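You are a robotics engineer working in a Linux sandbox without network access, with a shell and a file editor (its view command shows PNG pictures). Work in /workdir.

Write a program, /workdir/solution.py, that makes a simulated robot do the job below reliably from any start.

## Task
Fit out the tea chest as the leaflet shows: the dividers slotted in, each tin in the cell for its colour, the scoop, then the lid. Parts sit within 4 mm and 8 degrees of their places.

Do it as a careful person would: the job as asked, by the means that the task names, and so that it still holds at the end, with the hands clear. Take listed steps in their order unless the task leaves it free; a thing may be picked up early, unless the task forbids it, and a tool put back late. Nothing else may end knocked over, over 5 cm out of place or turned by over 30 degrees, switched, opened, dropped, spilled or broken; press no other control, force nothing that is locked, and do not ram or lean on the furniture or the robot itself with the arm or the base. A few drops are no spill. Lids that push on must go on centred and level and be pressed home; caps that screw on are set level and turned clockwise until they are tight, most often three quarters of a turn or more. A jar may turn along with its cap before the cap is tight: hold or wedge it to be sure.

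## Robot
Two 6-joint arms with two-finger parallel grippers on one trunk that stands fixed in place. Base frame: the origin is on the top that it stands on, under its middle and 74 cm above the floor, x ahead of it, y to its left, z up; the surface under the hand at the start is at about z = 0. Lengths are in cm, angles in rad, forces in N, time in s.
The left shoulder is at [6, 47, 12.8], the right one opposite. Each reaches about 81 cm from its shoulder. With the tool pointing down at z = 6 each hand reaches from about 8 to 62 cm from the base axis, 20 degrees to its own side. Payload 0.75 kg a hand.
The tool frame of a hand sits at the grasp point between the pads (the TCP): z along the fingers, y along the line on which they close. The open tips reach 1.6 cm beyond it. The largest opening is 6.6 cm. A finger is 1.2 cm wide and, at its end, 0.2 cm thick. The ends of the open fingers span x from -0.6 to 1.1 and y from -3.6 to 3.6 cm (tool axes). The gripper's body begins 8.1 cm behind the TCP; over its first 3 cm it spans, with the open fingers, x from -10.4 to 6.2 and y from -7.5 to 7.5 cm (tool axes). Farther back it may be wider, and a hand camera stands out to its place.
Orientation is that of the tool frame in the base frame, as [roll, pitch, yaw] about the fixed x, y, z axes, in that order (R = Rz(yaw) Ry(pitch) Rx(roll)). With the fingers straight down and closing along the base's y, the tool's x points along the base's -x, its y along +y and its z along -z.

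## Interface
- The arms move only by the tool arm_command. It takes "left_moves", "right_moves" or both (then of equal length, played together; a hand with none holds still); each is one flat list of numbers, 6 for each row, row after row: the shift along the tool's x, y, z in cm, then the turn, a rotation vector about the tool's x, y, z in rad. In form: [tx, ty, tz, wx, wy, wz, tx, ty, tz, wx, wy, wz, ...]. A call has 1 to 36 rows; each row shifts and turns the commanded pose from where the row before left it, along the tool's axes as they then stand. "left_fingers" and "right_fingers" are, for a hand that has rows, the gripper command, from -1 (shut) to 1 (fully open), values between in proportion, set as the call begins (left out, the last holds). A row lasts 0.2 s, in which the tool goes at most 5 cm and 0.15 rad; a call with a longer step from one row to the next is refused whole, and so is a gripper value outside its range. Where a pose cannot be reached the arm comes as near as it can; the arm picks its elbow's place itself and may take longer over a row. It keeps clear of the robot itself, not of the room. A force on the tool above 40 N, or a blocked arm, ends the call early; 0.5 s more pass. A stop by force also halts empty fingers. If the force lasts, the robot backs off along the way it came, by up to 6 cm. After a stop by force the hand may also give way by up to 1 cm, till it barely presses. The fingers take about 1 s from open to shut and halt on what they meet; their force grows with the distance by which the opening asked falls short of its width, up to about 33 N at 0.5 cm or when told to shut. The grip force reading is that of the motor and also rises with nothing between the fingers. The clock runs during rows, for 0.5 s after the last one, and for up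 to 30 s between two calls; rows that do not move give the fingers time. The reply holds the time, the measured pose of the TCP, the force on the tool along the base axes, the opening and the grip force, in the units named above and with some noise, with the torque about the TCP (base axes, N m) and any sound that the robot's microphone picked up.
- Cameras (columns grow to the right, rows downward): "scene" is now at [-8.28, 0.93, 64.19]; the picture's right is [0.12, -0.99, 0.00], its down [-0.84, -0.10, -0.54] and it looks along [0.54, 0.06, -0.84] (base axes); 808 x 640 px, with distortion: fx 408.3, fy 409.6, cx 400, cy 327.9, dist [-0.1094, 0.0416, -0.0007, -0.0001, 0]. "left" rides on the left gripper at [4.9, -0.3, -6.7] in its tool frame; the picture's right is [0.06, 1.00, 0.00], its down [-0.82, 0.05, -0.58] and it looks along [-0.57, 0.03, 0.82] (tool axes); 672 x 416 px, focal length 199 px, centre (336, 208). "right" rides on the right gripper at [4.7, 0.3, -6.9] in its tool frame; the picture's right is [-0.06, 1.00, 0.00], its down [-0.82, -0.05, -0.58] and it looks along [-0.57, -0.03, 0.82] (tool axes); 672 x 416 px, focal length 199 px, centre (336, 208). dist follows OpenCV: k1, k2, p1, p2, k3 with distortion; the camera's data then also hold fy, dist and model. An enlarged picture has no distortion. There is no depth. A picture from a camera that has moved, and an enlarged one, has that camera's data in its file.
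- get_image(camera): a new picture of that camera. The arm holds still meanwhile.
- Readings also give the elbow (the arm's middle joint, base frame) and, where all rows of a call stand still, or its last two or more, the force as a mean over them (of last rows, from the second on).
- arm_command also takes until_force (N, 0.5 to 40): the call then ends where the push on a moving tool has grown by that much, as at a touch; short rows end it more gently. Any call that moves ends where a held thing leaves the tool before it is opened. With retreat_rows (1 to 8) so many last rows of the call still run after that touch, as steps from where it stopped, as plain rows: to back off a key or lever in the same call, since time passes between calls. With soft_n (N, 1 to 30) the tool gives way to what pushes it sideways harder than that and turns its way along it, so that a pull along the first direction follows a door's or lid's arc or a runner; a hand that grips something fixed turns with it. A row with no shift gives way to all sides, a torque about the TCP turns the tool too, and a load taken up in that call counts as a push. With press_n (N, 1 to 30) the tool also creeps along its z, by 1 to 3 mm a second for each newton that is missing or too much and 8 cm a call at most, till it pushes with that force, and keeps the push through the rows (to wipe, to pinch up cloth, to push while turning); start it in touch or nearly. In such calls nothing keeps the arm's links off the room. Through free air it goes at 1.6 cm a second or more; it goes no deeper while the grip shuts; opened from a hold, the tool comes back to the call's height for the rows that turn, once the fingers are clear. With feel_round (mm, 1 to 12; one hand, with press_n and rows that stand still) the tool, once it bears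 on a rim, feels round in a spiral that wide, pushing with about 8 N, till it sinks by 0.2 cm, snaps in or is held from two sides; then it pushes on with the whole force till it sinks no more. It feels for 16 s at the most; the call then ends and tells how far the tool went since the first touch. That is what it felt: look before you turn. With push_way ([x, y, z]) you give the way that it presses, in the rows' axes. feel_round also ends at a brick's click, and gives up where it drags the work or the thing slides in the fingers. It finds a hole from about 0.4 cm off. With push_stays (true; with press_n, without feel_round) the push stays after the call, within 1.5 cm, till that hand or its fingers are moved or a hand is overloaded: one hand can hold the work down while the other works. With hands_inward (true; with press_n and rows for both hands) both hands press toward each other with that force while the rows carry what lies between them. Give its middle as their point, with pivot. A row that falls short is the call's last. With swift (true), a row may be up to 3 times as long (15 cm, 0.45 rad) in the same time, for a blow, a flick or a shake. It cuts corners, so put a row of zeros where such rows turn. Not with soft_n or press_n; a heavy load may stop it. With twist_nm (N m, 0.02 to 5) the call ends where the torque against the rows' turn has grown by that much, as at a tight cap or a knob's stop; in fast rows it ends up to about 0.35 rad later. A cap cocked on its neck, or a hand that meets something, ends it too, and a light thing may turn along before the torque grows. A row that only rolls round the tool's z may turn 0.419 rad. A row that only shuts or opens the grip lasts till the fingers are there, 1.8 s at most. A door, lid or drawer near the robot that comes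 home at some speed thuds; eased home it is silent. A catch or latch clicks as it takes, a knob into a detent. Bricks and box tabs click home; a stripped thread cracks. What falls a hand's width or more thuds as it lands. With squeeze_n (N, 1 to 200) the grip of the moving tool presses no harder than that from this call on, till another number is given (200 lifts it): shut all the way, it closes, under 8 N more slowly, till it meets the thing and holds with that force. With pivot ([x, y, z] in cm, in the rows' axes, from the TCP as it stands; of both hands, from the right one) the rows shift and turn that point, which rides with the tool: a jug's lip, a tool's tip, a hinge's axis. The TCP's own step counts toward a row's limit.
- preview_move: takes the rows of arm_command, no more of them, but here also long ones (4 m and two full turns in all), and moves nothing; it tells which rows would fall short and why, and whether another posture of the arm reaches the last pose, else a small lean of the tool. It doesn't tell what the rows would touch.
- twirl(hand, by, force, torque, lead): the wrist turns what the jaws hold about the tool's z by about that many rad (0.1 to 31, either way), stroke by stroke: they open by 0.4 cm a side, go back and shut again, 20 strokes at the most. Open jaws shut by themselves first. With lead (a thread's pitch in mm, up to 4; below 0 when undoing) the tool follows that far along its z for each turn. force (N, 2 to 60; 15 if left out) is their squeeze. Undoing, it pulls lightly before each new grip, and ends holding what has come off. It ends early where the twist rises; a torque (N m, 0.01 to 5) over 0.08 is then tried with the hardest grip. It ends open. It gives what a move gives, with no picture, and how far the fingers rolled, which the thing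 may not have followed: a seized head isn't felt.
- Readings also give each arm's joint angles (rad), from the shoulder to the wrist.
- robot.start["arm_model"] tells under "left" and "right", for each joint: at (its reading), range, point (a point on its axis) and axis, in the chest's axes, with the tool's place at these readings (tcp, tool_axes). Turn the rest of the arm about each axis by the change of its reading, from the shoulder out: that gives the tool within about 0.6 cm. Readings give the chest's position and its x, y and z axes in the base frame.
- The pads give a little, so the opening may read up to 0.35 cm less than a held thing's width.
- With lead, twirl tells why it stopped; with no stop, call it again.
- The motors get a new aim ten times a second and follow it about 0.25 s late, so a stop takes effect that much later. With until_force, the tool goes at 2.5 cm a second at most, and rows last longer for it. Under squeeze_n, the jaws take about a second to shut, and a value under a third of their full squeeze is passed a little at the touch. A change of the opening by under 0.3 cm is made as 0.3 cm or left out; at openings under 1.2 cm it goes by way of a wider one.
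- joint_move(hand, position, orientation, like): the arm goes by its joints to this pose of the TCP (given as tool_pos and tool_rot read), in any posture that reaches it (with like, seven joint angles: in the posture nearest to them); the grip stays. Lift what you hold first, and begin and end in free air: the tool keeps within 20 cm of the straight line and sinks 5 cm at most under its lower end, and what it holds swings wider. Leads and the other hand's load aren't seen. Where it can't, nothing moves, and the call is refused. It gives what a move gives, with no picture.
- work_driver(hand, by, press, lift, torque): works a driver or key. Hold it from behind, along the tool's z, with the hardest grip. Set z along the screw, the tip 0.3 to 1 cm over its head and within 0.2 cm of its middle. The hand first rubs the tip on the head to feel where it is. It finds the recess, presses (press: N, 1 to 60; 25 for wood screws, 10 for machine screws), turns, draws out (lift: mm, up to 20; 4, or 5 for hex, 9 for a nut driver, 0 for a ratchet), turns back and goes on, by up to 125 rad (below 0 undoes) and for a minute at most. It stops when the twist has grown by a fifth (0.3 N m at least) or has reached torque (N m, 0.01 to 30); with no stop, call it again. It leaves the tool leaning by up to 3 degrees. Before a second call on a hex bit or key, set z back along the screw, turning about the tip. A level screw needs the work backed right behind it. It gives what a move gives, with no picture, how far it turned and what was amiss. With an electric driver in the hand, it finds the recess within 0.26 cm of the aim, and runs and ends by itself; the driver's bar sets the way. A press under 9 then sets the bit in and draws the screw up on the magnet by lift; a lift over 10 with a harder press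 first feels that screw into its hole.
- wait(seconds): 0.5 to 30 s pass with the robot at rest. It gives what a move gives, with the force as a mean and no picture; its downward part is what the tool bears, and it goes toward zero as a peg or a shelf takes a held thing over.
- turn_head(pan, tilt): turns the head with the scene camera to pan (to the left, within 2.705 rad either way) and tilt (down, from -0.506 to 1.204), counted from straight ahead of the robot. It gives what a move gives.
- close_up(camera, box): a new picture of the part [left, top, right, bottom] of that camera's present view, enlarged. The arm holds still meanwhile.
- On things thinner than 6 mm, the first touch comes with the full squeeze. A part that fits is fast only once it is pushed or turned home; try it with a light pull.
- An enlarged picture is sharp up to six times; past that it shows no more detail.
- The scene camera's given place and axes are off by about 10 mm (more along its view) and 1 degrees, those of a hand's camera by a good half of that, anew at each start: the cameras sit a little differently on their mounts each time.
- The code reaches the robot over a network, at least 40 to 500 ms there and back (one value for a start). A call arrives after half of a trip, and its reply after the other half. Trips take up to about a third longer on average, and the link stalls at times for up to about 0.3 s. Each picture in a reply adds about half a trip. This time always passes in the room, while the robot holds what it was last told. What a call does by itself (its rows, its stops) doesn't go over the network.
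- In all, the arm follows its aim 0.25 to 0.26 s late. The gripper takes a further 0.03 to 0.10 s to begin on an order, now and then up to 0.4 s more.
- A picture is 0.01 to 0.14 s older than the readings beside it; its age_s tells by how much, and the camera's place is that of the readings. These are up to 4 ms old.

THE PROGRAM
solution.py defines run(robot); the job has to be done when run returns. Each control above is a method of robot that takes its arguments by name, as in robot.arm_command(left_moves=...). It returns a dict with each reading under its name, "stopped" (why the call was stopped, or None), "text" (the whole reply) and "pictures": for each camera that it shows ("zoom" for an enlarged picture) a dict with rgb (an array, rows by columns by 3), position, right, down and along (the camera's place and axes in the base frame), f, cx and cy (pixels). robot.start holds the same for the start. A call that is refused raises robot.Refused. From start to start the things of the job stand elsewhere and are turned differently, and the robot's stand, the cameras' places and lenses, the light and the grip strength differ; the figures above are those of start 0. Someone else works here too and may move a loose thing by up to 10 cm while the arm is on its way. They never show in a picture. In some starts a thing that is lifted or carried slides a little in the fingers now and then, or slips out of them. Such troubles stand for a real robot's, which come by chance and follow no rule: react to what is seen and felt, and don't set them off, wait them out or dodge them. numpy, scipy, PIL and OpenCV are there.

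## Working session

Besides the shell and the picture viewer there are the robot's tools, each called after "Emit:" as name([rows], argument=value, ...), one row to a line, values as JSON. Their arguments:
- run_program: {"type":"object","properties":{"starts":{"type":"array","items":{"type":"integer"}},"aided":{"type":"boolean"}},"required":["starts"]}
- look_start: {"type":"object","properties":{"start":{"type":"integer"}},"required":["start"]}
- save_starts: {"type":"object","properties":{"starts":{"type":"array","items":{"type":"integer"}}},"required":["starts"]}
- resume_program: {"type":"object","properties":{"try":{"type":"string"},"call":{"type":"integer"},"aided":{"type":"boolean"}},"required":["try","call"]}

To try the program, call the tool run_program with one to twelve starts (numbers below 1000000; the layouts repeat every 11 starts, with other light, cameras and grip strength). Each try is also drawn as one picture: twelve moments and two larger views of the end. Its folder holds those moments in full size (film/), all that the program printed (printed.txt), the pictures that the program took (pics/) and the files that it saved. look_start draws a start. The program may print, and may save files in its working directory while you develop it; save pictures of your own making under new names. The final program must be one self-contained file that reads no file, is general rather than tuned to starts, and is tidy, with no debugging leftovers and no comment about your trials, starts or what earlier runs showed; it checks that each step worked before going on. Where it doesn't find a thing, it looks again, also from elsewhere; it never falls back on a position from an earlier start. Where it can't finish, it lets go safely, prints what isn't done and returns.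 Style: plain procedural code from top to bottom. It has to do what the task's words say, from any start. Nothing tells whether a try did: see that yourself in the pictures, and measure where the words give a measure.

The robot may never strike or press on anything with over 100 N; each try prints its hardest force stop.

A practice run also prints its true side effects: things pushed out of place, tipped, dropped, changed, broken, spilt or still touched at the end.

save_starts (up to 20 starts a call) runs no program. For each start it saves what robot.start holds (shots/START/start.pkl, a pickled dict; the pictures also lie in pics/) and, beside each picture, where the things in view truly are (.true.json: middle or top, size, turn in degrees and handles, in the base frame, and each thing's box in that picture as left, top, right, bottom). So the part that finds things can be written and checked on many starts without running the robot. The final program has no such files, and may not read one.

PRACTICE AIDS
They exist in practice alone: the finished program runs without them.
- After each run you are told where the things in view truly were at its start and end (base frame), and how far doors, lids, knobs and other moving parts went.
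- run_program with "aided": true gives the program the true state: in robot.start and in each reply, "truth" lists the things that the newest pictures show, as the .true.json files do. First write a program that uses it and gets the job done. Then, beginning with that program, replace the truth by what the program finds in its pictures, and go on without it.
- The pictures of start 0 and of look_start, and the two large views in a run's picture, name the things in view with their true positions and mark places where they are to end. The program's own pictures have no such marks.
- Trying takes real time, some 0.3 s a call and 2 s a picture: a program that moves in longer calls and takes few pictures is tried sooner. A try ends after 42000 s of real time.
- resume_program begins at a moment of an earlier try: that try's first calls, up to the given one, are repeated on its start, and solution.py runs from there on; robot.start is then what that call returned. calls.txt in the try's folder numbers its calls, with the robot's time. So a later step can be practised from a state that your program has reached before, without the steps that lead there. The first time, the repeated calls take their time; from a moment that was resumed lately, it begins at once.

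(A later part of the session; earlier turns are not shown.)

```bash
cd /workdir && cat src/3_search.py src/4_arm.py
```

```text
# ---------------------------------------------------------------- finding things on the table

CELL = 0.4
TABLE_X, TABLE_Y = np.arange(-6, 72, CELL), np.arange(-56, 70, CELL)


def from_above(picture, image, height, outside=0):
    """The image as a map of the level plane at this height."""
    pixels = project(picture, grid(TABLE_X, TABLE_Y, (height,)))
    return sample(image, pixels.reshape(len(TABLE_X), len(TABLE_Y), 2), outside)


def table_tone(picture):
    seen = from_above(picture, 1 - picture.blind, 0) > 0
    return np.median(from_above(picture, picture.tones, 0)[seen], axis=0)


def likeness(tones, colour, latitude=1.0):
    """How well each pixel's tones, taken against the table's, suit a colour (0 to 1)."""
    light, hue = COLOURS[colour][0], np.array(COLOURS[colour][1:])
    if norm(hue) == 0:
        return (np.clip(tones[..., 0] / light, 0, 1.3) * np.exp(-(norm(tones[..., 1:]) / 0.22) ** 4)).astype(np.float32)
    strength = tones[..., 1:] @ unit(hue) / norm(hue)
    angle = np.arctan2(tones[..., 1:] @ [hue[1], -hue[0]], tones[..., 1:] @ hue)
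    miss = (angle / 0.3) ** 4 + (np.log(np.maximum(strength, 1e-3)) / 0.7) ** 4 + ((tones[..., 0] - light) / 1.1) ** 4
    return np.exp(-miss / latitude ** 4).astype(np.float32)


def find_leaflet(picture, tones):
    """The leaflet: a white board that leans back behind the work. None if there is none."""
    leaflet = new_part("leaflet", "leaflet", "white", [box((0, 0.3), (-21.2, 21.2), (0, 30))])
    lean, places = rot([0, 0.49, 0]), grid(np.arange(42, 68), np.arange(-35, 36), (0,))
    inside = grid((0,), np.linspace(-20, 20, 15), np.linspace(1.5, 28.5, 10))
    outside = np.vstack([grid((0,), (-23.5, 23.5), np.linspace(1, 29, 10)), grid((0,), np.linspace(-20, 20, 10), (-2, 33))])
    white = np.clip(tones[..., 0] - norm(tones[..., 1:]), 0, 0.5).astype(np.float32)
    score = [sample(white, project(picture, places[:, None] + points @ lean.T)).mean(1) for points in (inside, outside)]
    pose = frame(lean, places[np.argmax(score[0] - score[1])])
    motion, quality = fit([picture], [posed(leaflet, pose)], [], pose, np.array([1, 1, 1, 0.02, 0.03, 0.06]))
    dbg('leaflet', dbg_pose(motion @ pose), quality, np.max(score[0] - score[1]))  #DBG
    return posed(leaflet, motion @ pose) if quality > 0.4 or np.max(score[0] - score[1]) > 0.1 else None


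def candidates(picture, match, hidden, parts, count):
    """The likeliest shifts and turns about the vertical of a group of parts that stands at the origin."""
    corners = np.vstack([corners_of(part, part.pose) for part in parts])
    top, span = corners[:, 2].max(), norm(corners[:, :2]).max() + 3
    steps = np.arange(-int(span / CELL), int(span / CELL) + 1) * CELL
    levels = []
    upright_tin = parts[0].kind == "tin" and top > 6
    for height in (1.5, 5.8) if upright_tin else (1.4,) if parts[0].kind == "lid" else (min(0.6, top / 2), top / 2):
        gaps = np.min([distance(part, grid(steps, steps, (height,))) for part in parts], 0)
        inside = (gaps < 0.1).reshape(len(steps), len(steps))
        away = cv2.distanceTransform((~inside).astype(np.uint8), cv2.DIST_L2, 3) * CELL
        ring = (away > 1) & (away < 2.8)
        seen = from_above(picture, (1 - hidden).astype(np.float32), height)
        levels.append((inside / inside.sum(), ring / ring.sum(), from_above(picture, match, height) * seen, seen))
    yaws = np.arange(0, 2 * np.pi, 7 if upright_tin else np.pi / 30)
    scores = np.zeros((len(yaws), len(TABLE_X), len(TABLE_Y)), np.float32)
    for score, yaw in zip(scores, yaws):
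        turn = cv2.getRotationMatrix2D((len(steps) // 2,) * 2, np.degrees(yaw), 1)
        for inside, ring, value, seen in levels:
            kernel = cv2.warpAffine(inside - ring, turn, inside.shape)
            score += cv2.filter2D(value, -1, kernel, borderType=cv2.BORDER_CONSTANT) / len(levels)
    best, found = scores.max(0), []
    best[(TABLE_X < 1) | (TABLE_X > 66)] = -1
    for _ in range(count):
        i, j = np.unravel_index(best.argmax(), best.shape)
        if best[i, j] > 0.12:
            found.append(at(TABLE_X[i], TABLE_Y[j], 0, yaws[scores[:, i, j].argmax()]))
        cv2.circle(best, (int(j), int(i)), int(4 / CELL), -1, -1)
    return found


def coverage(picture, match, parts, others):
    """How much better the parts' pixels match than those around, how well they match, and the share in view."""
    corners = project(picture, np.vstack([corners_of(part, part.pose) for part in parts]))
    margin = 0.5 * picture.focal / norm(parts[0].pose[:3, 3] - picture.pose[:3, 3])
    pixels = grid(*np.linspace(corners.min(0) - margin, corners.max(0) + margin, 40).T)
    eye, rays = picture.pose[:3, 3], rays_of(picture, pixels)
    inside, owner = cast(parts, eye, rays)[2] >= 0, cast(parts + others, eye, rays)[2]
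    seen = (owner < len(parts)) & (sample(picture.blind, pixels[None], 1)[0] == 0)
    values = sample(match, pixels[None])[0]
    within, around = (values[seen & side].mean() if (seen & side).any() else 0.0 for side in (inside, ~inside))
    return within - around, within, (seen & inside).sum() / max(inside.sum(), 1)


def notch_contrast(picture, pose, end):
    """How strongly one end of the long divider shows a notch."""
    side = np.sign(apply(inv(pose), picture.pose[:3, 3])[1])
    points = grid(end * np.linspace(8.6, 10.5, 20), (0.2 * side,), (0.5, 0.8, 1.1))
    tones = sample(picture.tones, project(picture, apply(pose, points)).reshape(20, 3, 2)).mean(1)
    return np.sort(norm(tones - np.median(tones, axis=0)))[-3]
# ---------------------------------------------------------------- the arms

JOINTS = [0, 1, 3, 4, 5, 6]
FRICTION = np.array([0.0045, 0.0045, 0.0093, 0.0035, 0.0028, 0.005])  # how far each joint trails its command
BACK_OFF = np.array([0.015, 0.02, 0.025, 0.02, 0.02, 0.025])  # enough to reverse each joint for certain
OPEN = 6.6
WALL_Y = -60.0  # the wall beside the right arm
SAFE_LEVEL = 9.0  # above everything that stands on the table


def new_arm(robot, name):
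    """offset, fix and eye come from calibration; drift is the last correction seen against the chest."""
    model, origin = robot.start["arm_model"][name], np.array(robot.start["chest position"])
    tool = frame(Rotation.from_matrix(np.array(model["tool_axes"]).T).as_matrix(), model["tcp"] + origin)
    arm = SimpleNamespace(robot=robot, name=name, tool=tool, home=np.array(model["at"])[JOINTS],
                          axes=unit(np.array(model["axis"])[JOINTS]), points=np.array(model["point"])[JOINTS] + origin,
                          limits=np.array(model["range"])[JOINTS].T, offset=np.zeros(6), fix=at(0.26, 0, -0.2),
                          drift=np.eye(4), bias=np.zeros(6), way=np.zeros(6), held=None, hold=None, grip=None, width=0.0,
                          sure=False, parked=False, post=None)
    note(arm, robot.start)
    arm.mount = inv(arm.read) @ new_picture(robot.start["pictures"][name]).pose
    arm.eye = inv(arm.fix) @ arm.mount
    note(arm, robot.joint_move(hand=name, position=robot.start[name + "_tool_pos"],
                               orientation=robot.start[name + "_tool_rot"]), arm.read)
    return arm


def chain(arm, q):
    """The tool's pose, and each joint's axis and place, at these joint angles."""
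    moved, axes, points = np.eye(4), [], []
    for axis, point, angle in zip(arm.axes, arm.points, q - arm.home):
        axes.append(moved[:3, :3] @ axis)
        points.append(moved[:3, :3] @ point + moved[:3, 3])
        turn = rot(axis * angle)
        moved = moved @ frame(turn, point - turn @ point)
    return moved @ arm.tool, np.array(axes), np.array(points)


def solve(arm, pose, q=None):
    """Joint angles for a pose of the tool, from q or from an elbow-up posture; None if there are none."""
    wrist = apply(pose @ inv(arm.tool), arm.points[4]) - arm.points[1]
    if norm(wrist) > norm(arm.points[2] - arm.points[1]) + norm(arm.points[4] - arm.points[2]):
        return None
    if q is None:
        q = np.array([arm.axes[0, 2] * np.arctan2(wrist[1], wrist[0]), 0.1, 1.4, 0, 1.6, 0])
        now, axes, _ = chain(arm, q)
        between = now[:3, :3].T @ pose[:3, :3]
        q[5] = axes[5] @ now[:3, 2] * np.arctan2(between[1, 0] - between[0, 1], between[0, 0] + between[1, 1])
    for _ in range(40):
        now, axes, points = chain(arm, q)
        error = np.r_[pose[:3, 3] - now[:3, 3], 20 * turn_of(pose[:3, :3] @ now[:3, :3].T)]
        if norm(error) < 2e-3:
            return q
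        slopes = np.hstack([np.cross(axes, now[:3, 3] - points), 20 * axes])
        step = np.linalg.solve(slopes @ slopes.T + 0.01 * np.eye(6), slopes @ error)
        q = q + step * min(1, 0.4 / np.abs(step).max())
    return None


def hand_pose(arm, q=None):
    """Where the fingers truly are at these readings."""
    return arm.drift @ chain(arm, (arm.q if q is None else q) + arm.offset)[0] @ arm.fix


def joints_for(arm, pose, near=None, bend=0.2):
    """The readings that put the fingers at a pose with the elbow bent at least so far, or None."""
    q = solve(arm, inv(arm.drift) @ pose @ inv(arm.fix), near)
    if q is None:
        return None
    q = q - arm.offset
    within = (q > arm.limits[0] + 0.06).all() and (q < arm.limits[1] - 0.06).all()
    return q if within and q[2] > bend and q[4] > 0.3 else None


def need_joints(arm, pose, near=None):
    q = joints_for(arm, pose, near)
    if q is None:
        raise Trouble("the %s hand cannot reach %s" % (arm.name, pose[:3, 3].round(1)))
    return q


def note(arm, reply, command=None):
    """Takes in a reply's readings. A stop leaves the command at the measured pose."""
    turn = Rotation.from_euler("xyz", reply[arm.name + "_tool_rot"]).as_matrix()
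    arm.read, arm.gap = frame(turn, reply[arm.name + "_tool_pos"]), reply[arm.name + "_finger_gap"]
    q = solve(arm, arm.read, np.array(reply[arm.name + "_joint angles"])[JOINTS])
    arm.q = np.array(reply[arm.name + "_joint angles"])[JOINTS] if q is None else q
    arm.command = command
    if command is None or reply["stopped"]:
        arm.command, arm.aim, arm.way = arm.read, arm.q, np.zeros(6)
    DBG.t = reply["time_s"]; arm.reply = reply  #DBG


def send(arm, poses, opening=None, **limits):
    """Commands the tool through these poses, one row each unless a step is too long."""
    steps, last = [], arm.command
    for pose in poses:
        change = change_of(inv(last) @ pose)
        count = int(max(norm(change[:3]) / 4.5, norm(change[3:]) / 0.14)) + 1
        steps += [last @ twist(change * (i + 1) / count) for i in range(count)]
        last = pose
    for first in range(0, len(steps), 36):
        part = steps[first:first + 36]
        rows = np.ravel([change_of(inv(a) @ b) for a, b in zip([arm.command] + part, part)])
        order = {arm.name + "_moves": rows.round(7).tolist()}
        if opening is not None and first == 0:
            order[arm.name + "_fingers"] = float(np.clip(2 * opening / OPEN - 1, -1, 1))
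        reply = arm.robot.arm_command(**order, **limits)
        note(arm, reply, part[-1])
        if reply["stopped"]:
            raise Trouble(reply["stopped"])


def set_fingers(arm, opening):
    send(arm, [arm.command], opening)


def lead(arm, q):
    """The command that brings the joints to q: beyond it by their sag, and by friction the way they turn."""
    arm.way = np.clip(arm.way + (q - arm.aim) / 0.0015, -1, 1)
    arm.aim, arm.parked = q, False
    lever = norm((apply(chain(arm, q)[0], [0, 0, -12]) - arm.points[1])[:2])
    shoulder = 0.0005 * (lever - 8.5) * np.eye(6)[1]
    return q + arm.bias - shoulder - 0.0097 * np.eye(6)[2] + (FRICTION + 0.47 * shoulder) * arm.way


def follow(arm, path, opening=None, **limits):
    """Runs through joint angles, a row each."""
    send(arm, [chain(arm, lead(arm, q))[0] for q in [*path, path[-1]]], opening, **limits)


def glide(arm, q):
    """Goes a short way through free air by the joints, which ends more exactly than rows do."""
    command = lead(arm, q)
    pose = chain(arm, command)[0]
    try:
        reply = arm.robot.joint_move(hand=arm.name, position=pose[:3, 3].tolist(), like=np.insert(command, 2, 0).tolist(),
                                     orientation=Rotation.from_matrix(pose[:3, :3]).as_euler("xyz").tolist())
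    except arm.robot.Refused:
        dbg('  glide refused')  #DBG
        follow(arm, eased(arm, arm.q, q))
        return
    note(arm, reply, pose)
    if reply["stopped"]:
        raise Trouble(reply["stopped"])


def eased(arm, start, end):
    poses = [chain(arm, q)[0] for q in np.linspace(start, end, 5)]
    changes = np.array([change_of(inv(a) @ b) for a, b in zip(poses, poses[1:])])
    count = int(max(norm(changes[:, :3]).sum() / 2.6, norm(changes[:, 3:]).sum() / 0.09)) + 2
    return [start + (end - start) * (1 - np.cos(np.pi * (i + 1) / count)) / 2 for i in range(count)]


def slide(arm, goal, step=0.5, **limits):
    """Moves the fingers along a straight line."""
    start, path = hand_pose(arm, arm.aim), [arm.aim]
    change = change_of(inv(start) @ goal)
    count = int(max(norm(change[:3]) / step, norm(change[3:]) / 0.05)) + 1
    for i in range(count):
        path.append(need_joints(arm, start @ twist(change * (i + 1) / count), path[-1]))
    follow(arm, path[1:], **limits)


def lift(arm, height, step=0.4):
    """Goes straight up, or down, from where the hand was last sent."""
    slide(arm, at(z=height) @ hand_pose(arm, arm.aim), step)


def settle(arm, goal, run=0.0):
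    """Comes down on a pose with every joint turning one known way, and learns by how much it missed.

    The last run cm of the way are straight down.
    """
    q = need_joints(arm, goal, arm.q)
    above = need_joints(arm, at(z=run) @ goal, q)
    rise = 4 * (above - need_joints(arm, at(z=run - 0.5) @ goal, q))
    rise /= max(1, np.abs(rise).max() / 0.08)
    if hand_pose(arm)[2, 3] < goal[2, 3] + run - 0.5:
        glide(arm, need_joints(arm, at(z=goal[2, 3] + run - hand_pose(arm)[2, 3]) @ hand_pose(arm), q))
    glide(arm, above + np.where(rise < -0.004, -1, 1) * np.maximum(np.abs(rise), BACK_OFF))
    for stop in (above, q) if run else (q,):
        glide(arm, stop)
    miss = norm((hand_pose(arm) - goal)[:3, 3])
    if miss < 0.7:
        arm.bias = arm.bias + (0.85 if miss > 0.15 else 0.5) * (q - arm.q)


def arm_hulls(arm):
    """Convex pieces that together cover the arm (base frame)."""
    hand, points = hand_pose(arm), chain(arm, arm.q + arm.offset)[2]
    cube = grid(*[(-1, 1)] * 3)
    ball = np.vstack([cube * 0.68, np.eye(3), -np.eye(3)])
    links = [np.vstack([points[1] + 6 * ball, points[2] + 9 * ball]),
             np.vstack([points[2] + 6 * ball, points[4] + 4.5 * ball]),
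             np.vstack([points[4] + 5.5 * ball, apply(hand, [0, 0, -12]) + 4.5 * ball]),
             np.vstack([points[1] * [1, 1, 0] + 12 * ball * [1, 1, 0.1], points[1] + 6 * ball])]
    return [apply(hand, piece) for piece in hand_shapes(arm.gap)] + links


def hand_points(gap):
    """Points on the fingers, and on the rest of the hand (tool frame)."""
    heights = (-0.1, 0.6, 1.3, 1.8, 2.4, 3.3, 4.4, 5.5, 6.3)
    fingers = np.vstack([finger_points(gap, side, heights) for side in (1, -1)])
    fingers[:, 0] += 0.3 * np.sign(fingers[:, 0]) * (fingers[:, 2] < 0.5)
    fingers = np.vstack([fingers, np.unique(fingers * [0, 1, 1], axis=0)])
    body = np.vstack([grid((-2.4, 2.4), (-gap / 2 - 3, gap / 2 + 3), (-5.5,)), grid((3.3, 6.3), (-1.5, 1.5), (-5.5,)),
                      grid((-3.5, 3.5), (-7.5, -3, 3, 7.5), (-8.1, -12)), grid((-10.4, -7), (-3.5, 3.5), (-8.1, -13, -18))])
    return fingers, body


def room_around(world, points, ignore=()):
    """The least distance from the points to the table, the wall and everything that stands there."""
    least = min(points[:, 2].min(), points[:, 1].min() - WALL_Y)
    for part in world.fixtures + world.parts:
        if part.pose is not None and not any(part is other for other in ignore):
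            local = apply(inv(part.pose), points)
            near = norm(local - np.clip(local, *part.bounds)) <= max(least, 0)
            if near.any():
                least = min(least, distance(part, points[near]).min())
    return least


def room_for(world, arm, q, gap, ignore=()):
    """The room that the fingers have, and the room that the rest of the arm has."""
    hand, (_, axes, points) = hand_pose(arm, q), chain(arm, q + arm.offset)
    corner = points[1] + rot(-0.2 * axes[1]) @ (points[2] - points[1])
    fingers, body = (room_around(world, apply(hand, some), ignore) for some in hand_points(gap))
    forearm = room_around(world, np.linspace(points[2], points[4], 7), ignore) - 4.5
    return fingers, min(body, forearm, corner[1] - 6.5 - WALL_Y)


def carried_points(arm):
    """Points on the fingertips and on what they hold (tool frame)."""
    points = hand_points(arm.gap)[0][:4]
    if arm.held is not None:
        spread = [np.linspace(low, high, int((high - low) / 3) + 2) for low, high in arm.held.bounds.T]
        points = np.vstack([points, apply(arm.grip, grid(*spread))])
    return points


def raised(arm, q, level):
    """Joint angles above q at which all that the hand carries is over level; drawn in if need be."""
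    pose = hand_pose(arm, q)
    rise = max(level - apply(pose, carried_points(arm))[:, 2].min(), 0)
    inward = unit((arm.points[1] - pose[:3, 3]) * [1, 1, 0])
    for pull in (0, 0.5, 1, 2, 3, 5, 8):
        above = joints_for(arm, at(*inward[:2] * pull, rise) @ pose, q, 0.3)
        if above is not None:
            return above
    return q


def other_arm(world, arm):
    return world.arms[arm is world.arms[0]]


def travel(world, arm, goal, opening=None):
    """Goes up, across and down to a pose."""
    other = other_arm(world, arm)
    world = SimpleNamespace(parts=world.parts, fixtures=world.fixtures + [posed(hand_part(other.gap), hand_pose(other))])
    arm.drift, arm.bias, arm.sure = np.eye(4), np.zeros(6), False
    end, carried, routes = need_joints(arm, goal), carried_points(arm), []
    for level, swing in [(SAFE_LEVEL + extra, swing) for swing in (0, 1) for extra in (0, 2, 5, 9)]:
        stops = [raised(arm, arm.q, level), raised(arm, end, level)]
        if swing:
            middle = np.mean(stops, 0)
            stops.insert(1, np.array([middle[0], 0.0, 1.55, 0, 1.6, middle[5]]))
        room = 9.0
        for q in np.vstack([np.linspace(a, b, 11)[1:-1] for a, b in zip(stops, stops[1:])]):
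            points = apply(hand_pose(arm, q), carried)
            room = min(room, *room_for(world, arm, q, OPEN, [arm.held]), room_around(world, points, [arm.held]),
                       points[:, 2].min() - SAFE_LEVEL + 2)
        routes.append((room, stops))
        if room > 1.2:
            break
    room, stops = max(routes, key=lambda route: route[0])
    if room < 1.2: dbg('   route room', room)  #DBG
    if room < 0:
        raise Trouble("the %s hand has no free way to %s" % (arm.name, goal[:3, 3].round(1)))
    stops = [arm.q, *stops, end]
    legs = [eased(arm, a, b) for a, b in zip(stops, stops[1:]) if np.abs(b - a).max() > 2e-3]
    follow(arm, sum(legs, []) or [end], opening)


def park(world, arms):
    """Brings arms to their own sides, out of the way and with their cameras toward the chest."""
    for arm in arms:
        if not arm.parked:
            side = np.sign(arm.points[1][1])
            travel(world, arm, downward(31, 2.5 + 47.5 * side, 29, -1.5 * side), OPEN if arm.held is None else None)
            arm.parked, arm.post = True, None
```

```bash
cd /workdir && cat src/5_survey.py
```

```text
# ---------------------------------------------------------------- keeping track of the parts

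HEAD_PANS, HEAD_TILT = (0.15, 0.6, -0.4), 1.0


def new_world(robot):
    """All parts, not yet found.

    fixtures: what else the arms keep clear of; before: the view before this step; waiting: a part put off till later.
    """
    world = SimpleNamespace(robot=robot, arms=[new_arm(robot, name) for name in ("left", "right")],
                            lenses=robot.start["pictures"], head=np.eye(4), scene_fix=np.eye(4), pan=None,
                            calibrated=False, before=None, waiting=None, tries=0)
    world.chest, world.stand, world.rest = (new_part(kind, kind) for kind in ("chest", "stand", "rest"))
    world.shorts = [new_part("short divider", "short") for _ in STAND_SLOTS]
    world.long = new_part("long divider", "long")
    world.scoop, world.lid = new_part("scoop", "scoop", "brown"), new_part("lid", "lid")
    world.tins = [new_part(colour + " tin", "tin", colour) for colour in CELLS]
    for divider, y in zip(world.shorts, STAND_SLOTS):
        divider.base, divider.seat = world.stand, at(0, y, 1.2)
    world.long.base, world.long.seat = world.rest, at(-0.25, 0, 1.2)
    world.parts = [world.chest, world.stand, world.rest, world.lid, world.scoop, *world.tins, *world.shorts, world.long]
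    solids = [cylinder(0, 0, 5.5, (0, 2)), cylinder(0, 0, 3.2, (0, 30))]
    for arm in world.arms:
        x, y = arm.points[1][:2]
        solids += [cylinder(x, y, 11.3, (0, 1)), cylinder(x, y, 6.5, (0, 14)), box((x - 22, x), (y - 6, y + 6), (0, 4))]
    world.fixtures = [posed(new_part("robot", "robot", "black", solids), at())]
    return world


def group_at(world, part, pose):
    """The part and what stands in it, as they would be with the part at this pose."""
    return [posed(part, pose)] + [posed(other, pose @ other.seat) for other in world.parts if other.base is part]


def set_pose(world, part, pose):
    part.pose = pose
    for other in world.parts:
        if other.base is part:
            other.pose = None if pose is None else pose @ other.seat


def others_than(world, *parts):
    """The parts with known poses, but for these and what stands in them."""
    return [other for other in world.parts
            if other.pose is not None and not any(part is other or part is other.base for part in parts)]


def enlarged(world, camera, pose, around):
    """The view of a camera that stands at pose, or the part of it around some points."""
    lens = world.lenses[camera]
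    size = np.array(lens["rgb"].shape[1::-1])
    low, high = np.zeros(2), size
    if around is not None:
        matrix = np.array([[lens["f"], 0, lens["cx"]], [0, lens.get("fy", lens["f"]), lens["cy"]], [0, 0, 1]])
        pixels = cv2.projectPoints(apply(inv(pose), around), np.zeros(3), np.zeros(3), matrix,
                                   np.array(lens.get("dist", np.zeros(5)), float))[0][:, 0]
        half = np.minimum(np.maximum(np.ptp(pixels, axis=0) / 2 + 0.03 * lens["f"], size / 10), size / 2)
        middle = np.clip((pixels.min(0) + pixels.max(0)) / 2, half, size - half)
        low, high = middle - half, middle + half
    return new_picture(world.robot.close_up(camera=camera, box=[int(v) for v in (*low, *high)])["pictures"]["zoom"])


def scene_picture(world, around=None):
    picture = enlarged(world, "scene", world.head @ world.scene_fix, around)
    world.head, picture.pose = picture.pose, picture.pose @ world.scene_fix
    for hull in sum([arm_hulls(arm) for arm in world.arms], []):
        paint(picture, picture.blind, hull, 0.3 * picture.focal / 60)
    return picture


def hand_picture(world, arm):
    picture = new_picture(world.robot.get_image(camera=arm.name)["pictures"][arm.name])
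    q = solve(arm, picture.pose @ inv(arm.mount), arm.q)
    arm.q = arm.q if q is None else q
    picture.pose = hand_pose(arm) @ arm.eye
    for hull in finger_hulls(arm.gap):
        paint(picture, picture.blind, apply(hand_pose(arm), hull), 2)
    return picture


def side_picture(world, arm, around):
    """What a parked hand's camera sees of the other hand's work."""
    pose = hand_pose(arm) @ arm.eye if arm.post is None else arm.post
    picture = enlarged(world, arm.name, pose, around)
    picture.pose = pose
    for hull in arm_hulls(other_arm(world, arm)) + [apply(pose @ inv(arm.eye), hull) for hull in finger_hulls(arm.gap)]:
        paint(picture, picture.blind, hull, picture.focal / 300)
    return picture


def find(world, view, part):
    """Looks for a part that stands upright on the table and, if it is there, measures it enlarged."""
    picture, others, hidden = view.picture, others_than(world), view.picture.blind.copy()
    for other in others + world.fixtures:
        for shape, (low, high) in other.solids:
            corners = grid(*zip(low, high))
            if shape == "cylinder":
                middle = (low + high) / 2 * [1, 1, 0]
                corners = np.vstack([apply(at(*middle, yaw), (corners - middle) * [0.75, 0.75, 1]) for yaw in (0, 0.79)])
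            paint(picture, hidden, apply(other.pose, corners), 1)
    match, tries = likeness(view.tones, part.colour), []
    doubt = np.array([1, 1, 0.2, 0, 0, 0.06 * (part.kind != "tin")])
    if part.kind == "chest" and not world.calibrated:
        doubt = np.array([1, 1, 1.5, 0.015, 0.015, 0.06])
    for pose in candidates(picture, match, hidden, group_at(world, part, at()), 6):
        pose = pose @ at(yaw=np.pi * (part.kind == "chest" and pose[0, 0] < 0))
        motion, quality = fit([picture], group_at(world, part, pose), others, pose, doubt, (1, 0.3))
        cover = coverage(picture, match * (1 - hidden), group_at(world, part, motion @ pose), others)[0]
        tries.append((quality * np.clip(cover, 0, 0.5), motion @ pose))
        dbg('  try', part.name, pose[:2, 3], 'q %.2f cover %.2f' % (quality, cover))  #DBG
        if quality > 0.85 and cover > 0.45:
            break
    tries.sort(key=lambda one: -one[0])
    closer = []
    for score, pose in tries[:3]:
        if score > max(0.15, 0.75 * tries[0][0]):
            zoom = view.zoom(np.vstack([corners_of(one, one.pose) for one in group_at(world, part, pose)]))
            motion, quality = fit([zoom], group_at(world, part, pose), others, pose, doubt * 0.5)
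            closer.append((quality * score ** 0.5, quality, motion @ pose, zoom))
    _, quality, pose, zoom = max(closer, key=lambda one: one[0], default=(0, 0, None, None))
    dbg('found' if quality > 0.3 else 'NOT found', part.name, pose is None or dbg_pose(pose), '%.2f/%.2f' % (tries[0][0] if tries else 0, quality))  #DBG
    if quality < 0.3:
        return
    set_pose(world, part, on_table(pose) if world.calibrated else pose)
    if part.kind == "rest" and world.long.base is part:
        dbg('  notches', notch_contrast(zoom, world.long.pose, 1), notch_contrast(zoom, world.long.pose, -1))  #DBG
        if notch_contrast(zoom, world.long.pose, 1) > notch_contrast(zoom, world.long.pose, -1):
            set_pose(world, part, part.pose @ at(yaw=np.pi))


def whole_view(world, arm=None):
    """All that the scene camera sees, or a parked hand's camera; zoom gives a part of it enlarged."""
    def zoom(around):
        return scene_picture(world, around) if arm is None else side_picture(world, arm, around)

    picture = zoom(None)
    return SimpleNamespace(picture=picture, tones=picture.tones - table_tone(picture), zoom=zoom,
                           usual=arm is None and world.pan == HEAD_PANS[0])


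def look_toward(world, pan):
    if pan != world.pan:
        world.robot.turn_head(pan=pan, tilt=HEAD_TILT)
        world.pan = pan
        scene_picture(world)


def all_views(world):
    """Views of the table, one by one: ahead, with the head turned, and from the parked hands."""
    for pan in HEAD_PANS:
        look_toward(world, pan)
        yield whole_view(world)
    for arm in world.arms if world.calibrated else ():
        if world.chest.pose is not None:
            register_parked(world, arm)
        yield whole_view(world, arm)


def survey(world, parts):
    """Finds these parts with the arms parked, and looks from elsewhere for any that do not show."""
    park(world, world.arms)
    for part in parts:
        set_pose(world, part, None)
        part.base, part.askew = None, False
    for view in all_views(world):
        if len(world.fixtures) == 1 and view.usual:
            world.fixtures += filter(None, [find_leaflet(view.picture, view.tones)])
        for part in parts:
            if part.pose is None and part.kind in TURNS and world.before is not None and world.chest.pose is not None:
                search(world, view, part)
            if part.pose is None and part.kind not in ("short", "long"):
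                find(world, view, part)
        if all(part.pose is not None for part in parts):
            break
    look_toward(world, HEAD_PANS[0])


def change_in(world, picture):
    """How the usual view differs from what it was before this step, and how surely (0 to 1)."""
    change = picture.tones - world.before.tones
    change -= np.median(change, axis=(0, 1))
    size = norm(cv2.GaussianBlur(change, (0, 0), 0.7))
    return change, np.clip(size / (3 * np.median(size) + 0.02) - 0.5, 0, 1)


def stays(world, part):
    """Whether a part still stands about where it did; follows it if it has shifted a little."""
    group, about = group_at(world, part, part.pose), at(*middle_of(part, part.pose)[:2, 3])
    zoom = scene_picture(world, np.vstack([corners_of(one, one.pose) for one in group]))
    doubt = np.array([0.7, 0.7, 0.03, 0.001, 0.001, 0.02 if part is world.chest else 0.06 * (part.kind != "tin")])
    motion, quality = fit([zoom], group, others_than(world, part), about, doubt)
    if quality > 0.45 and norm(corners_of(part, motion @ part.pose) - corners_of(part, part.pose)).max() > 0.4:
        x, y, _, _, _, yaw = change_of(inv(about) @ motion @ about)
        set_pose(world, part, about @ at(x, y, 0, yaw) @ inv(about) @ part.pose)
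        dbg('  shifted', part.name, x, y, yaw)  #DBG
    return quality > (0.3 if part is world.chest else 0.45)


def take_stock(world, doubtful):
    """Finds these parts anew, and all others that are not where they were; gives the view that showed it."""
    park(world, world.arms)
    look_toward(world, HEAD_PANS[0])
    view, missing = whole_view(world), []
    changed = None if world.before is None else change_in(world, view.picture)[1]
    for part in world.parts:
        if any(arm.held is part for arm in world.arms):
            continue
        if any(part is other for other in doubtful) or part.base is None and part.pose is None:
            missing.append(part)
        elif part.base is None and not part.askew:
            scene = group_at(world, part, part.pose), others_than(world, part)
            cover, _, seen = coverage(view.picture, likeness(view.tones, part.colour), *scene)
            stirred = part is world.chest or changed is not None and coverage(view.picture, changed, *scene)[1] > 0.4
            if seen > 0.6 and cover < 0.15 and part is not world.chest or stirred and not stays(world, part):
                missing.append(part)
    if missing:
        dbg('  displaced', [part.name for part in missing])  #DBG
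        survey(world, missing)
    return view


def registration(world, picture, spreads):
    """The correction to a far camera's pose that makes it see the chest where the hands know it to be."""
    chest = world.chest
    motion, quality = fit([picture], [chest], [part for part in others_than(world) if part is not chest],
                          chest.pose, np.array([1.5, 1.5, 1.5, 0.015, 0.015, 0.02]), spreads)
    if quality < 0.35:
        raise Trouble("a camera does not see the chest clearly")
    return inv(motion)


def register_scene(world, spreads):
    zoom = scene_picture(world, corners_of(world.chest, world.chest.pose))
    world.scene_fix = inv(world.head) @ registration(world, zoom, spreads) @ zoom.pose


def register_parked(world, arm):
    """Readies a parked hand's camera to watch the chest from the side."""
    if arm.post is None:
        zoom = side_picture(world, arm, corners_of(world.chest, world.chest.pose))
        arm.post = registration(world, zoom, (1, 1, 0.3, 0.1)) @ zoom.pose


# Views of the chest for calibration: ahead of it, to the arm's side, height, turn inward and lean.
VIEWS = ((-1, 6, 15, 0.0, 0.0), (-7, 7, 13, -0.2, 0.4), (-3, 3, 12, 0.7, 0.25), (0, 13, 12, 1.6, 0.35),
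         (2, 13, 16, 1.1, -0.15), (-3, 9, 12, 0.3, -0.15), (-9, 15, 15, 0.5, 0.1))


def gather_views(world, arm):
    """Pictures of the chest from several poses of the hand, each with its joint readings."""
    side, views = np.sign(arm.points[1][1]), []
    for ahead, aside, height, turn, lean in VIEWS:
        x, y = world.chest.pose[:2, 3]
        poses = [downward(x + ahead, y + side * (aside + more), height, -side * turn, lean) for more in range(0, 16, 2)]
        for pose in poses:
            q = joints_for(arm, pose, bend=0.6)
            if q is not None and min(room_for(world, arm, q, OPEN)) > 3:
                travel(world, arm, pose, OPEN)
                views.append(SimpleNamespace(arm=arm, picture=hand_picture(world, arm), q=arm.q))
                break
    park(world, [arm])
    if len(views) < 4:
        raise Trouble("the %s hand cannot get a view of the chest" % arm.name)
    arm.eye, contrast = fit_fingers([view.picture for view in views], OPEN, arm.eye)
    dbg(arm.name, 'eye', arm.eye[:3, 3], 'contrast %.2f' % contrast)  #DBG
    if contrast < 0.3:
        raise Trouble("the %s camera does not show its fingers" % arm.name)
    for view in views:
        view.picture.pose, view.picture.blind = arm.eye, 0 * view.picture.blind
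        for hull in finger_hulls(OPEN):
            paint(view.picture, view.picture.blind, hull, 3)
    return views


def calibrate(world):
    """Finds each arm's joint offsets, and the chest's true place, from views of the chest."""
    chest, views = world.chest, gather_views(world, world.arms[0]) + gather_views(world, world.arms[1])
    guess, fix = on_table(chest.pose), world.arms[0].fix
    doubt = np.array([2, 2, 0.03] + 2 * ([0.02] * 3 + [0.05] * 3 + [0.12] * 3 + [0.012] * 3))

    def adopt(state):
        values = state * doubt
        chest.pose = guess @ at(*values[:2], 0, values[2])
        for arm, own in zip(world.arms, values[3:].reshape(2, 12)):
            arm.offset, arm.fix = own[:6], fix @ twist(own[6:])

    def misses(state, good):
        adopt(state)
        errors = [change_of(inv(hand_pose(view.arm, view.q)) @ chest.pose @ view.hand) for view in good]
        return np.r_[np.ravel(errors / np.repeat([0.08, 0.004], 3)), state]

    state = np.zeros(len(doubt))
    adopt(state)
    for reach, spreads in (((1.3, 0.055), (1, 1, 0.3, 0.1)), ((0.4, 0.015), (1, 0.3))):
        for view in views:
            hand = hand_pose(view.arm, view.q)
            view.picture.pose = hand @ view.arm.eye
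            motion, view.quality = fit([view.picture], [chest], [], hand, np.repeat(reach, 3), spreads)
            view.hand = inv(motion @ chest.pose) @ hand
        good = [view for view in views if view.quality > 0.5]
        if any(sum(view.arm is arm for view in good) < 2 for arm in world.arms):
            raise Trouble("the hand cameras do not see the chest clearly")
        state = least_squares(misses, state, args=(good,), loss="soft_l1").x
        adopt(state)
        dbg('calib', len(good), dbg_pose(chest.pose), 'rms', misses(state, good)[:6 * len(good)].reshape(-1, 6).std(0) * np.repeat([0.08, 0.23], 3))  #DBG
    for arm in world.arms: dbg(arm.name, 'offset', np.degrees(arm.offset), 'fix', dbg_pose(arm.fix))  #DBG
    world.calibrated = True
    register_scene(world, (1, 1, 0.3, 0.1))
    register_scene(world, (0.1,))
```

```bash
cd /workdir && cat src/7_handle.py
```

```text
# ---------------------------------------------------------------- taking and placing

# Heights of a part's underside over the chest's: where it hangs free of all else, where it is lined
# up, and the stages of its way down.
FREE = {"short": 5.3, "long": 5.3, "tin": 7.6, "scoop": 7.6, "lid": 7.6}
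MOUTH = {"short": 5.3, "long": 5.3, "tin": 5.35, "scoop": 5.5, "lid": 6.3}
STAGES = {"short": (4.5,), "long": (3.8, 2.3), "tin": (3.8,), "scoop": (3.8,), "lid": ()}
# How far beyond each stage the hand aims, and by how much the part may stay short of it.
DEPTHS = {"short": (0.1, 0.22), "long": (0.1, 0.22), "tin": (-0.2, 1.1), "scoop": (-0.2, 0.7), "lid": (-0.05, 0.45)}
# How exactly each corner is lined up, along the chest's axes.
SLACK = {"short": (0.042, 0.09, 0.09), "long": (0.08, 0.06, 0.12), "tin": (0.1, 0.1, 0.1),
         "scoop": (0.1, 0.1, 0.4), "lid": (0.1, 0.1, 0.25)}
# How far a part may be from its last measured place in the fingers, and how far if it has slid (tool axes).
GRIP_DOUBT = {"tin": (0.2, 0.1, 0.2, 0.004, 0.01, 0), "scoop": (0.2, 0.1, 0.2, 0.004, 0.015, 0.03),
              "short": (0.3, 0.05, 0.3, 0.012, 0.05, 0.014), "long": (0.3, 0.05, 0.3, 0.012, 0.05, 0.01),
              "lid": (0.2, 0.2, 0.3, 0.02, 0.04, 0.04)}
SLID_DOUBT = (0.9, 0, 0.9, 0, 0.18, 0)


def held_pose(arm):
    return hand_pose(arm) @ arm.grip


def misplacement(part, pose, goal):
    """How far each corner of the part's underside is from where it should be."""
    if part.kind == "tin":
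        points = [[0, 0, 0], [0, 0, 3]]
    else:
        points = grid(*part.bounds.T[:2], (0,))
    return apply(pose, points) - apply(goal, points)


def watch(world, arm, anchor, beside=None, least=0.45):
    """Measures the chest, or another anchor, with the two far cameras and the hand against it; gives all three pictures."""
    held = [] if arm.held is None else [posed(arm.held, held_pose(arm))]
    around = np.vstack([corners_of(part, part.pose) for part in [anchor, beside or anchor] + held])
    firm = [anchor] + [part for part in world.shorts + [world.long] if part.base is anchor]
    still = [part for part in world.parts if part.pose is not None and all(part is not one for one in firm)] + held
    doubt, far = np.array([0.15, 0.15, 0.03, 0.001, 0.001, 0.006]) * (1 if anchor is world.chest else 3), []
    for picture in (side_picture(world, other_arm(world, arm), around), scene_picture(world, around)):
        motion, quality = fit([picture], firm, still, anchor.pose, doubt, (1, 0.3))
        if quality > least:
            far.append((picture, motion @ anchor.pose))
    if far:
        set_pose(world, anchor, on_table(far[0][1]))
    elif anchor is world.chest:
        raise Trouble("the chest is not where it was")
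    for picture, seen in far:
        picture.pose = anchor.pose @ inv(seen) @ picture.pose
    view = hand_picture(world, arm)
    hand = hand_pose(arm)
    motion, quality = fit([view], firm, still, hand, np.repeat([0.25, 0.008], 3), (1, 0.3))
    if quality < 0.5 and not arm.sure:
        motion, quality = fit([view], firm, still, hand, np.repeat([0.8, 0.025], 3))
    if quality < 0.35 and not arm.sure:
        raise Trouble("the %s is not where it was" % anchor.name)
    if quality > 0.5 or not arm.sure:
        arm.drift, view.pose, arm.sure = inv(motion) @ arm.drift, inv(motion) @ view.pose, True
    return [view] + [picture for picture, _ in far]


def clamp(arm, keep):
    """Draws the held part's pose toward what the flat fingers allow; keep is the share of the rest that stays."""
    off = change_of(arm.grip @ arm.hold) * [1, keep, 1, keep, 1, 1 if arm.held.kind == "lid" else keep]
    arm.grip = twist(off) @ inv(arm.hold)


def measure_grip(world, arm, pictures, least):
    """Measures how the held part sits in the fingers; tells whether the match was at least so good."""
    clamp(arm, 0.75)
    part, hand, doubt = arm.held, hand_pose(arm), np.array(GRIP_DOUBT[arm.held.kind])
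    scene = pictures, [posed(part, hand @ arm.grip)], others_than(world), hand @ at(z=1.4)
    motion, quality = fit(*scene, doubt, (1, 0.3))
    if quality < 0.55:
        wider = fit(*scene, np.maximum(1.5 * doubt, SLID_DOUBT), (1, 1, 0.3, 0.1))
        if wider[1] > quality + 0.08:
            motion, quality = wider
    if quality >= least:
        arm.grip = inv(hand) @ motion @ hand @ arm.grip
    return quality >= least


def sight(world, arm, part, reach, least):
    """Measures a part with the hand's camera, and the hand's height by it; least is the match that it needs."""
    anchor = neighbour(world, part) if part.askew or part.base is world.chest else None
    pictures = watch(world, arm, anchor, part) if anchor else [hand_picture(world, arm)]
    if part.base is world.chest:
        return
    whole = part.base or part
    about, doubt = lying_doubt(part, part.pose, reach / 2)
    if not part.askew:
        about = at(*whole.pose[:2, 3]) if whole.pose[2, 2] > 0.99 else at(*about[:2, 3])
        spin = part.kind == "tin" and abs(part.pose[2, 2]) > 0.99
        doubt = np.array([reach, reach, 0.1 + reach / 3, 0.003, 0.003, 0 if spin else 0.06 * reach])
    motion, quality = fit(pictures, group_at(world, whole, whole.pose), others_than(world, whole), about, doubt)
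    if quality < least:
        raise Trouble("the %s is not where it was" % part.name)
    if not part.askew:
        x, y, z, _, _, yaw = change_of(inv(about) @ motion @ about)
        arm.drift, motion = at(z=-z) @ arm.drift, about @ at(x, y, 0, yaw) @ inv(about)
    set_pose(world, whole, motion @ whole.pose)


def holds(arm):
    return max(arm.width - 0.38, 0.15) < arm.gap < arm.width + 0.3


def close_on(arm, part, pose, grasp):
    """Shuts the fingers on the part at this pose, and opens them again unless they hold it."""
    arm.width = grasp.width
    try:
        set_fingers(arm, 0)
        dbg('  gap', arm.gap, 'force', arm.reply[arm.name + '_grasp_force'], 'grip', dbg_pose(inv(hand_pose(arm)) @ pose))  #DBG
        if not holds(arm):
            raise Trouble("the fingers missed the " + part.name)
    except Trouble:
        set_fingers(arm, grasp.opening)
        slide(arm, hand_pose(arm, arm.aim) @ at(z=-2.5))
        raise
    arm.held, arm.hold, arm.grip = part, grasp.centred, inv(hand_pose(arm)) @ pose
    clamp(arm, 0)


def draw_out(world, arm):
    """Lifts the held part out of the chest by stages; puts it back and lets go if the chest comes along."""
    part, pose, start = arm.held, held_pose(arm), hand_pose(arm)
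    if part.kind in ("short", "long") and 0.9 < pose[2, 2] < 0.9998:  # it jams unless it comes upright
        feet = grid(part.bounds[:, 0], (0,), (0,))
        now, upright = apply(pose, feet), apply(on_table(pose), feet)
        shift = (now - upright)[now[:, 2].argmin()] + [0, 0, np.ptp(now[:, 2])]
        slide(arm, at(*shift) @ on_table(pose) @ inv(pose) @ start, 0.25)
    rise = max(MOUTH[part.kind] + 0.6 - corners_of(part, hand_pose(arm, arm.aim) @ arm.grip)[:, 2].min(), 0.5)
    count = int(rise / 2.5) + 1
    for _ in range(count):
        lift(arm, rise / count)
        try:
            watch(world, arm, world.chest, least=0.58)
        except Trouble:
            slide(arm, start, 0.3)
            set_fingers(arm, arm.width + 1.2)
            arm.held = None
            raise


def reach_down(world, arm, part, grasp):
    """Brings the open fingers down to their place on the part."""
    least = 0.35 if world.tries else 0.55
    deep = part.base is world.chest or part.askew
    top = max(corners_of(part, part.pose)[:, 2].max(), FREE[part.kind] - 0.5 if deep else 1.5)
    rise = min(top + 0.8 - apply(part.pose @ grasp.hold, [0, 0, 1.6])[2], 7.5)
    travel(world, arm, backed_off(part.pose @ grasp.hold, rise + 2), grasp.opening)
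    register_parked(world, other_arm(world, arm))
    sight(world, arm, part, 0.8, least)
    for _ in range(5):
        settle(arm, backed_off(part.pose @ grasp.hold, rise))
        sight(world, arm, part, 0.25, least - 0.08)
        error = change_of(inv(backed_off(part.pose @ grasp.hold, rise)) @ hand_pose(arm))
        dbg('  pick error', error[:3], np.degrees(error[3:]), 'at', part.pose[:2, 3], 'dz %.2f' % arm.drift[2, 3])  #DBG
        if norm(error[:3]) < 0.16 + 0.08 * part.askew and norm(error[3:]) < 0.015 + 0.04 * part.askew:
            break
    if norm(error[:3]) > 0.45:
        raise Trouble("the hand does not come to rest over the " + part.name)
    if deep:
        slide(arm, backed_off(part.pose @ grasp.hold, 0.6), until_force=15)
    glide(arm, need_joints(arm, part.pose @ grasp.hold @ at(z=grasp.press), arm.aim))
    error = change_of(inv(part.pose @ grasp.hold) @ hand_pose(arm))
    dbg('  down error', error[:3], np.degrees(error[3:]), 'force', arm.reply[arm.name + '_wrist_force'])  #DBG
    if norm(error[:3]) > 0.6:
        raise Trouble("the fingers met something beside the " + part.name)


def drag(world, arm, part, grasp, spot):
    """Presses the shut fingertips on a flat part and draws it toward a spot; it has to be found anew after that."""
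    shift = (spot - part.pose)[:3, 3]
    reach_down(world, arm, part, grasp)
    part.pose = None
    slide(arm, at(*shift) @ hand_pose(arm, arm.aim), 0.25)
    lift(arm, 3.0)


def pick(world, arm, part, grasp):
    """Takes the part with this grasp."""
    reach_down(world, arm, part, grasp)
    close_on(arm, part, part.pose, grasp)
    deep = part.base is world.chest or part.askew
    at_chest = deep and neighbour(world, part) is world.chest
    part.pose, part.base, part.askew = None, None, False
    if at_chest:
        draw_out(world, arm)
    else:
        lift(arm, 4.5 if deep else 2.0)


def reach_to(arm, goal):
    """Brings the hand to a pose near by, in free air."""
    for _ in range(3):
        q = need_joints(arm, goal, arm.q)
        glide(arm, q)
        if norm((hand_pose(arm) - goal)[:3, 3]) < 0.25:
            break
        arm.bias = arm.bias + 0.8 * np.clip(q - arm.q, -0.02, 0.02)


def hand_over(world, move):
    """Holds the part out with the hand that picked it up, and takes it with the other."""
    giver, taker, part, hold = move.picker, move.placer, move.picker.held, move.take.hold
    travel(world, giver, move.meetings[world.tries % len(move.meetings)] @ inv(giver.grip))
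    measure_grip(world, giver, [hand_picture(world, giver)], 0.55)
    pose = held_pose(giver)
    travel(world, taker, pose @ hold @ at(z=-8), min(move.take.opening + 1, OPEN))
    for reach, back in ((0.35, 4.5), (0.2, 3.5), (0.12, 0)):
        view = hand_picture(world, taker)
        for hull in arm_hulls(giver):
            paint(view, view.blind, hull, 3)
        about, doubt = lying_doubt(part, pose, reach)
        motion, quality = fit([view], [posed(part, pose)], others_than(world), about, doubt * [1, 1, 1, 0.4, 0.4, 0.4])
        if quality > 0.55:
            pose = motion @ pose
        reach_to(taker, pose @ hold @ at(z=-back))
        dbg('  meet', 'q %.2f' % quality, dbg_pose(inv(held_pose(giver)) @ pose), 'miss', dbg_pose(inv(pose @ hold @ at(z=-back)) @ hand_pose(taker)))  #DBG
    close_on(taker, part, pose, move.take)
    giver.held = None
    set_fingers(giver, move.grasp.width + 1.8)
    slide(giver, hand_pose(giver, giver.aim) @ at(z=-8), 1.0)


def approach(arm, goal, run):
    """Settles the held part run above a pose and lowers it there."""
    hand = goal @ inv(arm.grip)
    settle(arm, hand, run)
    return misplacement(arm.held, held_pose(arm), goal)


def seen_error(world, arm, spot):
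    """How far the held part is from a pose in the chest, by all cameras and in the chest's axes."""
    if not measure_grip(world, arm, watch(world, arm, world.chest), 0.3):
        raise Trouble("the %s is not in the fingers as it should be" % arm.held.name)
    return misplacement(arm.held, inv(world.chest.pose) @ held_pose(arm), spot)


def line_up(world, arm, seat):
    """Brings the held part to the mouth of its seat."""
    part = arm.held
    mouth = at(z=MOUTH[part.kind] - seat[2, 3]) @ seat
    run, slack = FREE[part.kind] - MOUTH[part.kind], np.array(SLACK[part.kind])
    seen_error(world, arm, mouth)
    approach(arm, world.chest.pose @ at(z=run + 0.4) @ mouth, 0)
    for attempt in range(5):
        error = seen_error(world, arm, mouth)
        dbg('  seen error', error[[0, -1]].ravel(), 'grip', dbg_pose(arm.grip))  #DBG
        if attempt and (np.abs(np.c_[error[:, :2], error[:, 2] - error[:, 2].mean()]) < slack * (0.8 + 0.2 * attempt)).all():
            break
        for again in range(4):
            error = approach(arm, world.chest.pose @ mouth, run) @ world.chest.pose[:3, :3]
            dbg('  read error', error[[0, -1]].ravel())  #DBG
            if (np.abs(error[:, :2]) < slack[:2] * (0.8 + 0.2 * again)).all():
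                break


def lower(world, arm, seat, aside):
    """Lowers the held part into its seat by stages. If it catches or is about to, gives how far off it is.

    aside: how far the long divider may be out of line before it meets the short ones' notches.
    """
    part = arm.held
    loose, (beyond, short) = part.kind in ("tin", "scoop"), DEPTHS[part.kind]
    for height in (*STAGES[part.kind], seat[2, 3]):
        stage, last = at(z=height - seat[2, 3]) @ seat, height == seat[2, 3]
        for push in range(2 if loose else 3):
            depth = held_pose(arm)[2, 3] - height + beyond
            if push == 0 and depth < 2:
                glide(arm, need_joints(arm, at(z=-depth) @ hand_pose(arm, arm.aim), arm.aim))
            else:
                lift(arm, -min(depth, 0.4) if push else -depth, 0.3)
            error = misplacement(part, inv(world.chest.pose) @ held_pose(arm), stage)
            felt = error  #DBG
            if not loose:
                error = seen_error(world, arm, stage)
            dbg('  stage %.1f' % height, 'felt', felt[[0, -1]].ravel(), 'seen', error[[0, -1]].ravel(), 'force', arm.reply[arm.name + '_wrist_force'])  #DBG
            if part.kind == "short" and not last and np.ptp(error[:, 2]) > 0.35:
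                return error
            if part.kind == "long" and DBG.blind and height > 3: DBG.blind += 1; aside = 9 if DBG.blind == 2 else aside  #DBG
            if part.kind == "long" and not last:
                if error[:, 2].max() > 0.32 or height > 3 and np.abs(error[:, 0]).max() > aside:
                    return error
            if error[:, 2].max() < (short if last else min(short, 0.5)):
                break
        else:
            return error
    return None


def let_go(arm, base, seat):
    """Opens the fingers and draws them up clear of the part, which stays at seat in base or on the table."""
    part = arm.held
    set_fingers(arm, max(LEAVE[part.kind], arm.width + 0.7))
    part.base, part.seat, part.pose, arm.held = base, seat, seat if base is None else base.pose @ seat, None
    rise = max(part.pose[2, 3] + part.bounds[1, 2], FREE[part.kind]) + 0.8
    lift(arm, rise - apply(hand_pose(arm, arm.aim), [0, 0, 1.6])[2])


def set_down(world, arm, spot):
    """Puts the held part down on the table."""
    park(world, [other_arm(world, arm)])
    travel(world, arm, at(z=2) @ spot @ inv(arm.grip))
    settle(arm, at(z=0.9) @ spot @ inv(arm.grip))
    slide(arm, at(z=-0.3) @ spot @ inv(arm.grip), 0.2)
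    let_go(arm, None, spot)


def insert(world, arm, seat):
    """Puts the held part at a seat in the chest, lets go and checks that it sits there."""
    part, chest = arm.held, world.chest
    park(world, [other_arm(world, arm)])
    dbg_drop(world, arm, seat, 'travel')  #DBG
    travel(world, arm, at(z=FREE[part.kind] + 1.5 - seat[2, 3]) @ chest.pose @ seat @ inv(arm.grip))
    dbg_drop(world, arm, seat, 'hover')  #DBG
    register_parked(world, other_arm(world, arm))
    aim = at(y=-0.05 * (part.kind == "long")) @ seat
    if part.kind == "long": aim = aim @ DBG.skew  #DBG
    for attempt in range(7):
        line_up(world, arm, aim)
        dbg_drop(world, arm, seat, 'mouth')  #DBG
        error = lower(world, arm, seat, 0.105 + 0.01 * attempt)
        if part.kind == "long" and attempt == 0 and DBG.blind: aim = aim @ inv(DBG.skew)  #DBG
        if error is None:
            break
        if part.kind == "short":
            aim = at(x=0.03 * np.sign(seat[0, 0] * (error[0, 2] - error[-1, 2]))) @ aim
        if part.kind == "long":
            skew = (error[-1, 0] - error[0, 0]) / np.ptp(part.bounds[:, 0])
            aim = at(x=-error[:, 0].mean() / 2) @ aim @ at(yaw=skew / 2)
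        dbg('TROUBLE again', part.name, error[[0, -1]].ravel())  #DBG
        draw_out(world, arm)
    else:
        raise Trouble("the %s does not go into its place" % part.name)
    let_go(arm, chest, seat)
    pictures = watch(world, arm, chest)
    play = {"tin": 0.15, "scoop": 0.15, "lid": 0.15}.get(part.kind, 0.04)
    doubt = np.array([play, play, 0.3, 0.015, 0.015, 0.1 * play * (part.kind != "tin")])
    motion, quality = fit(pictures, [part], others_than(world, part), part.pose, doubt, (1, 0.3))
    dbg('PLACED', part.name, 'q %.2f' % quality, dbg_pose(inv(part.pose) @ motion @ part.pose))  #DBG
    if quality < 0.3 or not in_seat(part, motion @ part.pose, part.pose, 0.6 if part.kind == "scoop" else 0.4):
        raise Trouble("the %s does not sit in its place" % part.name)
```

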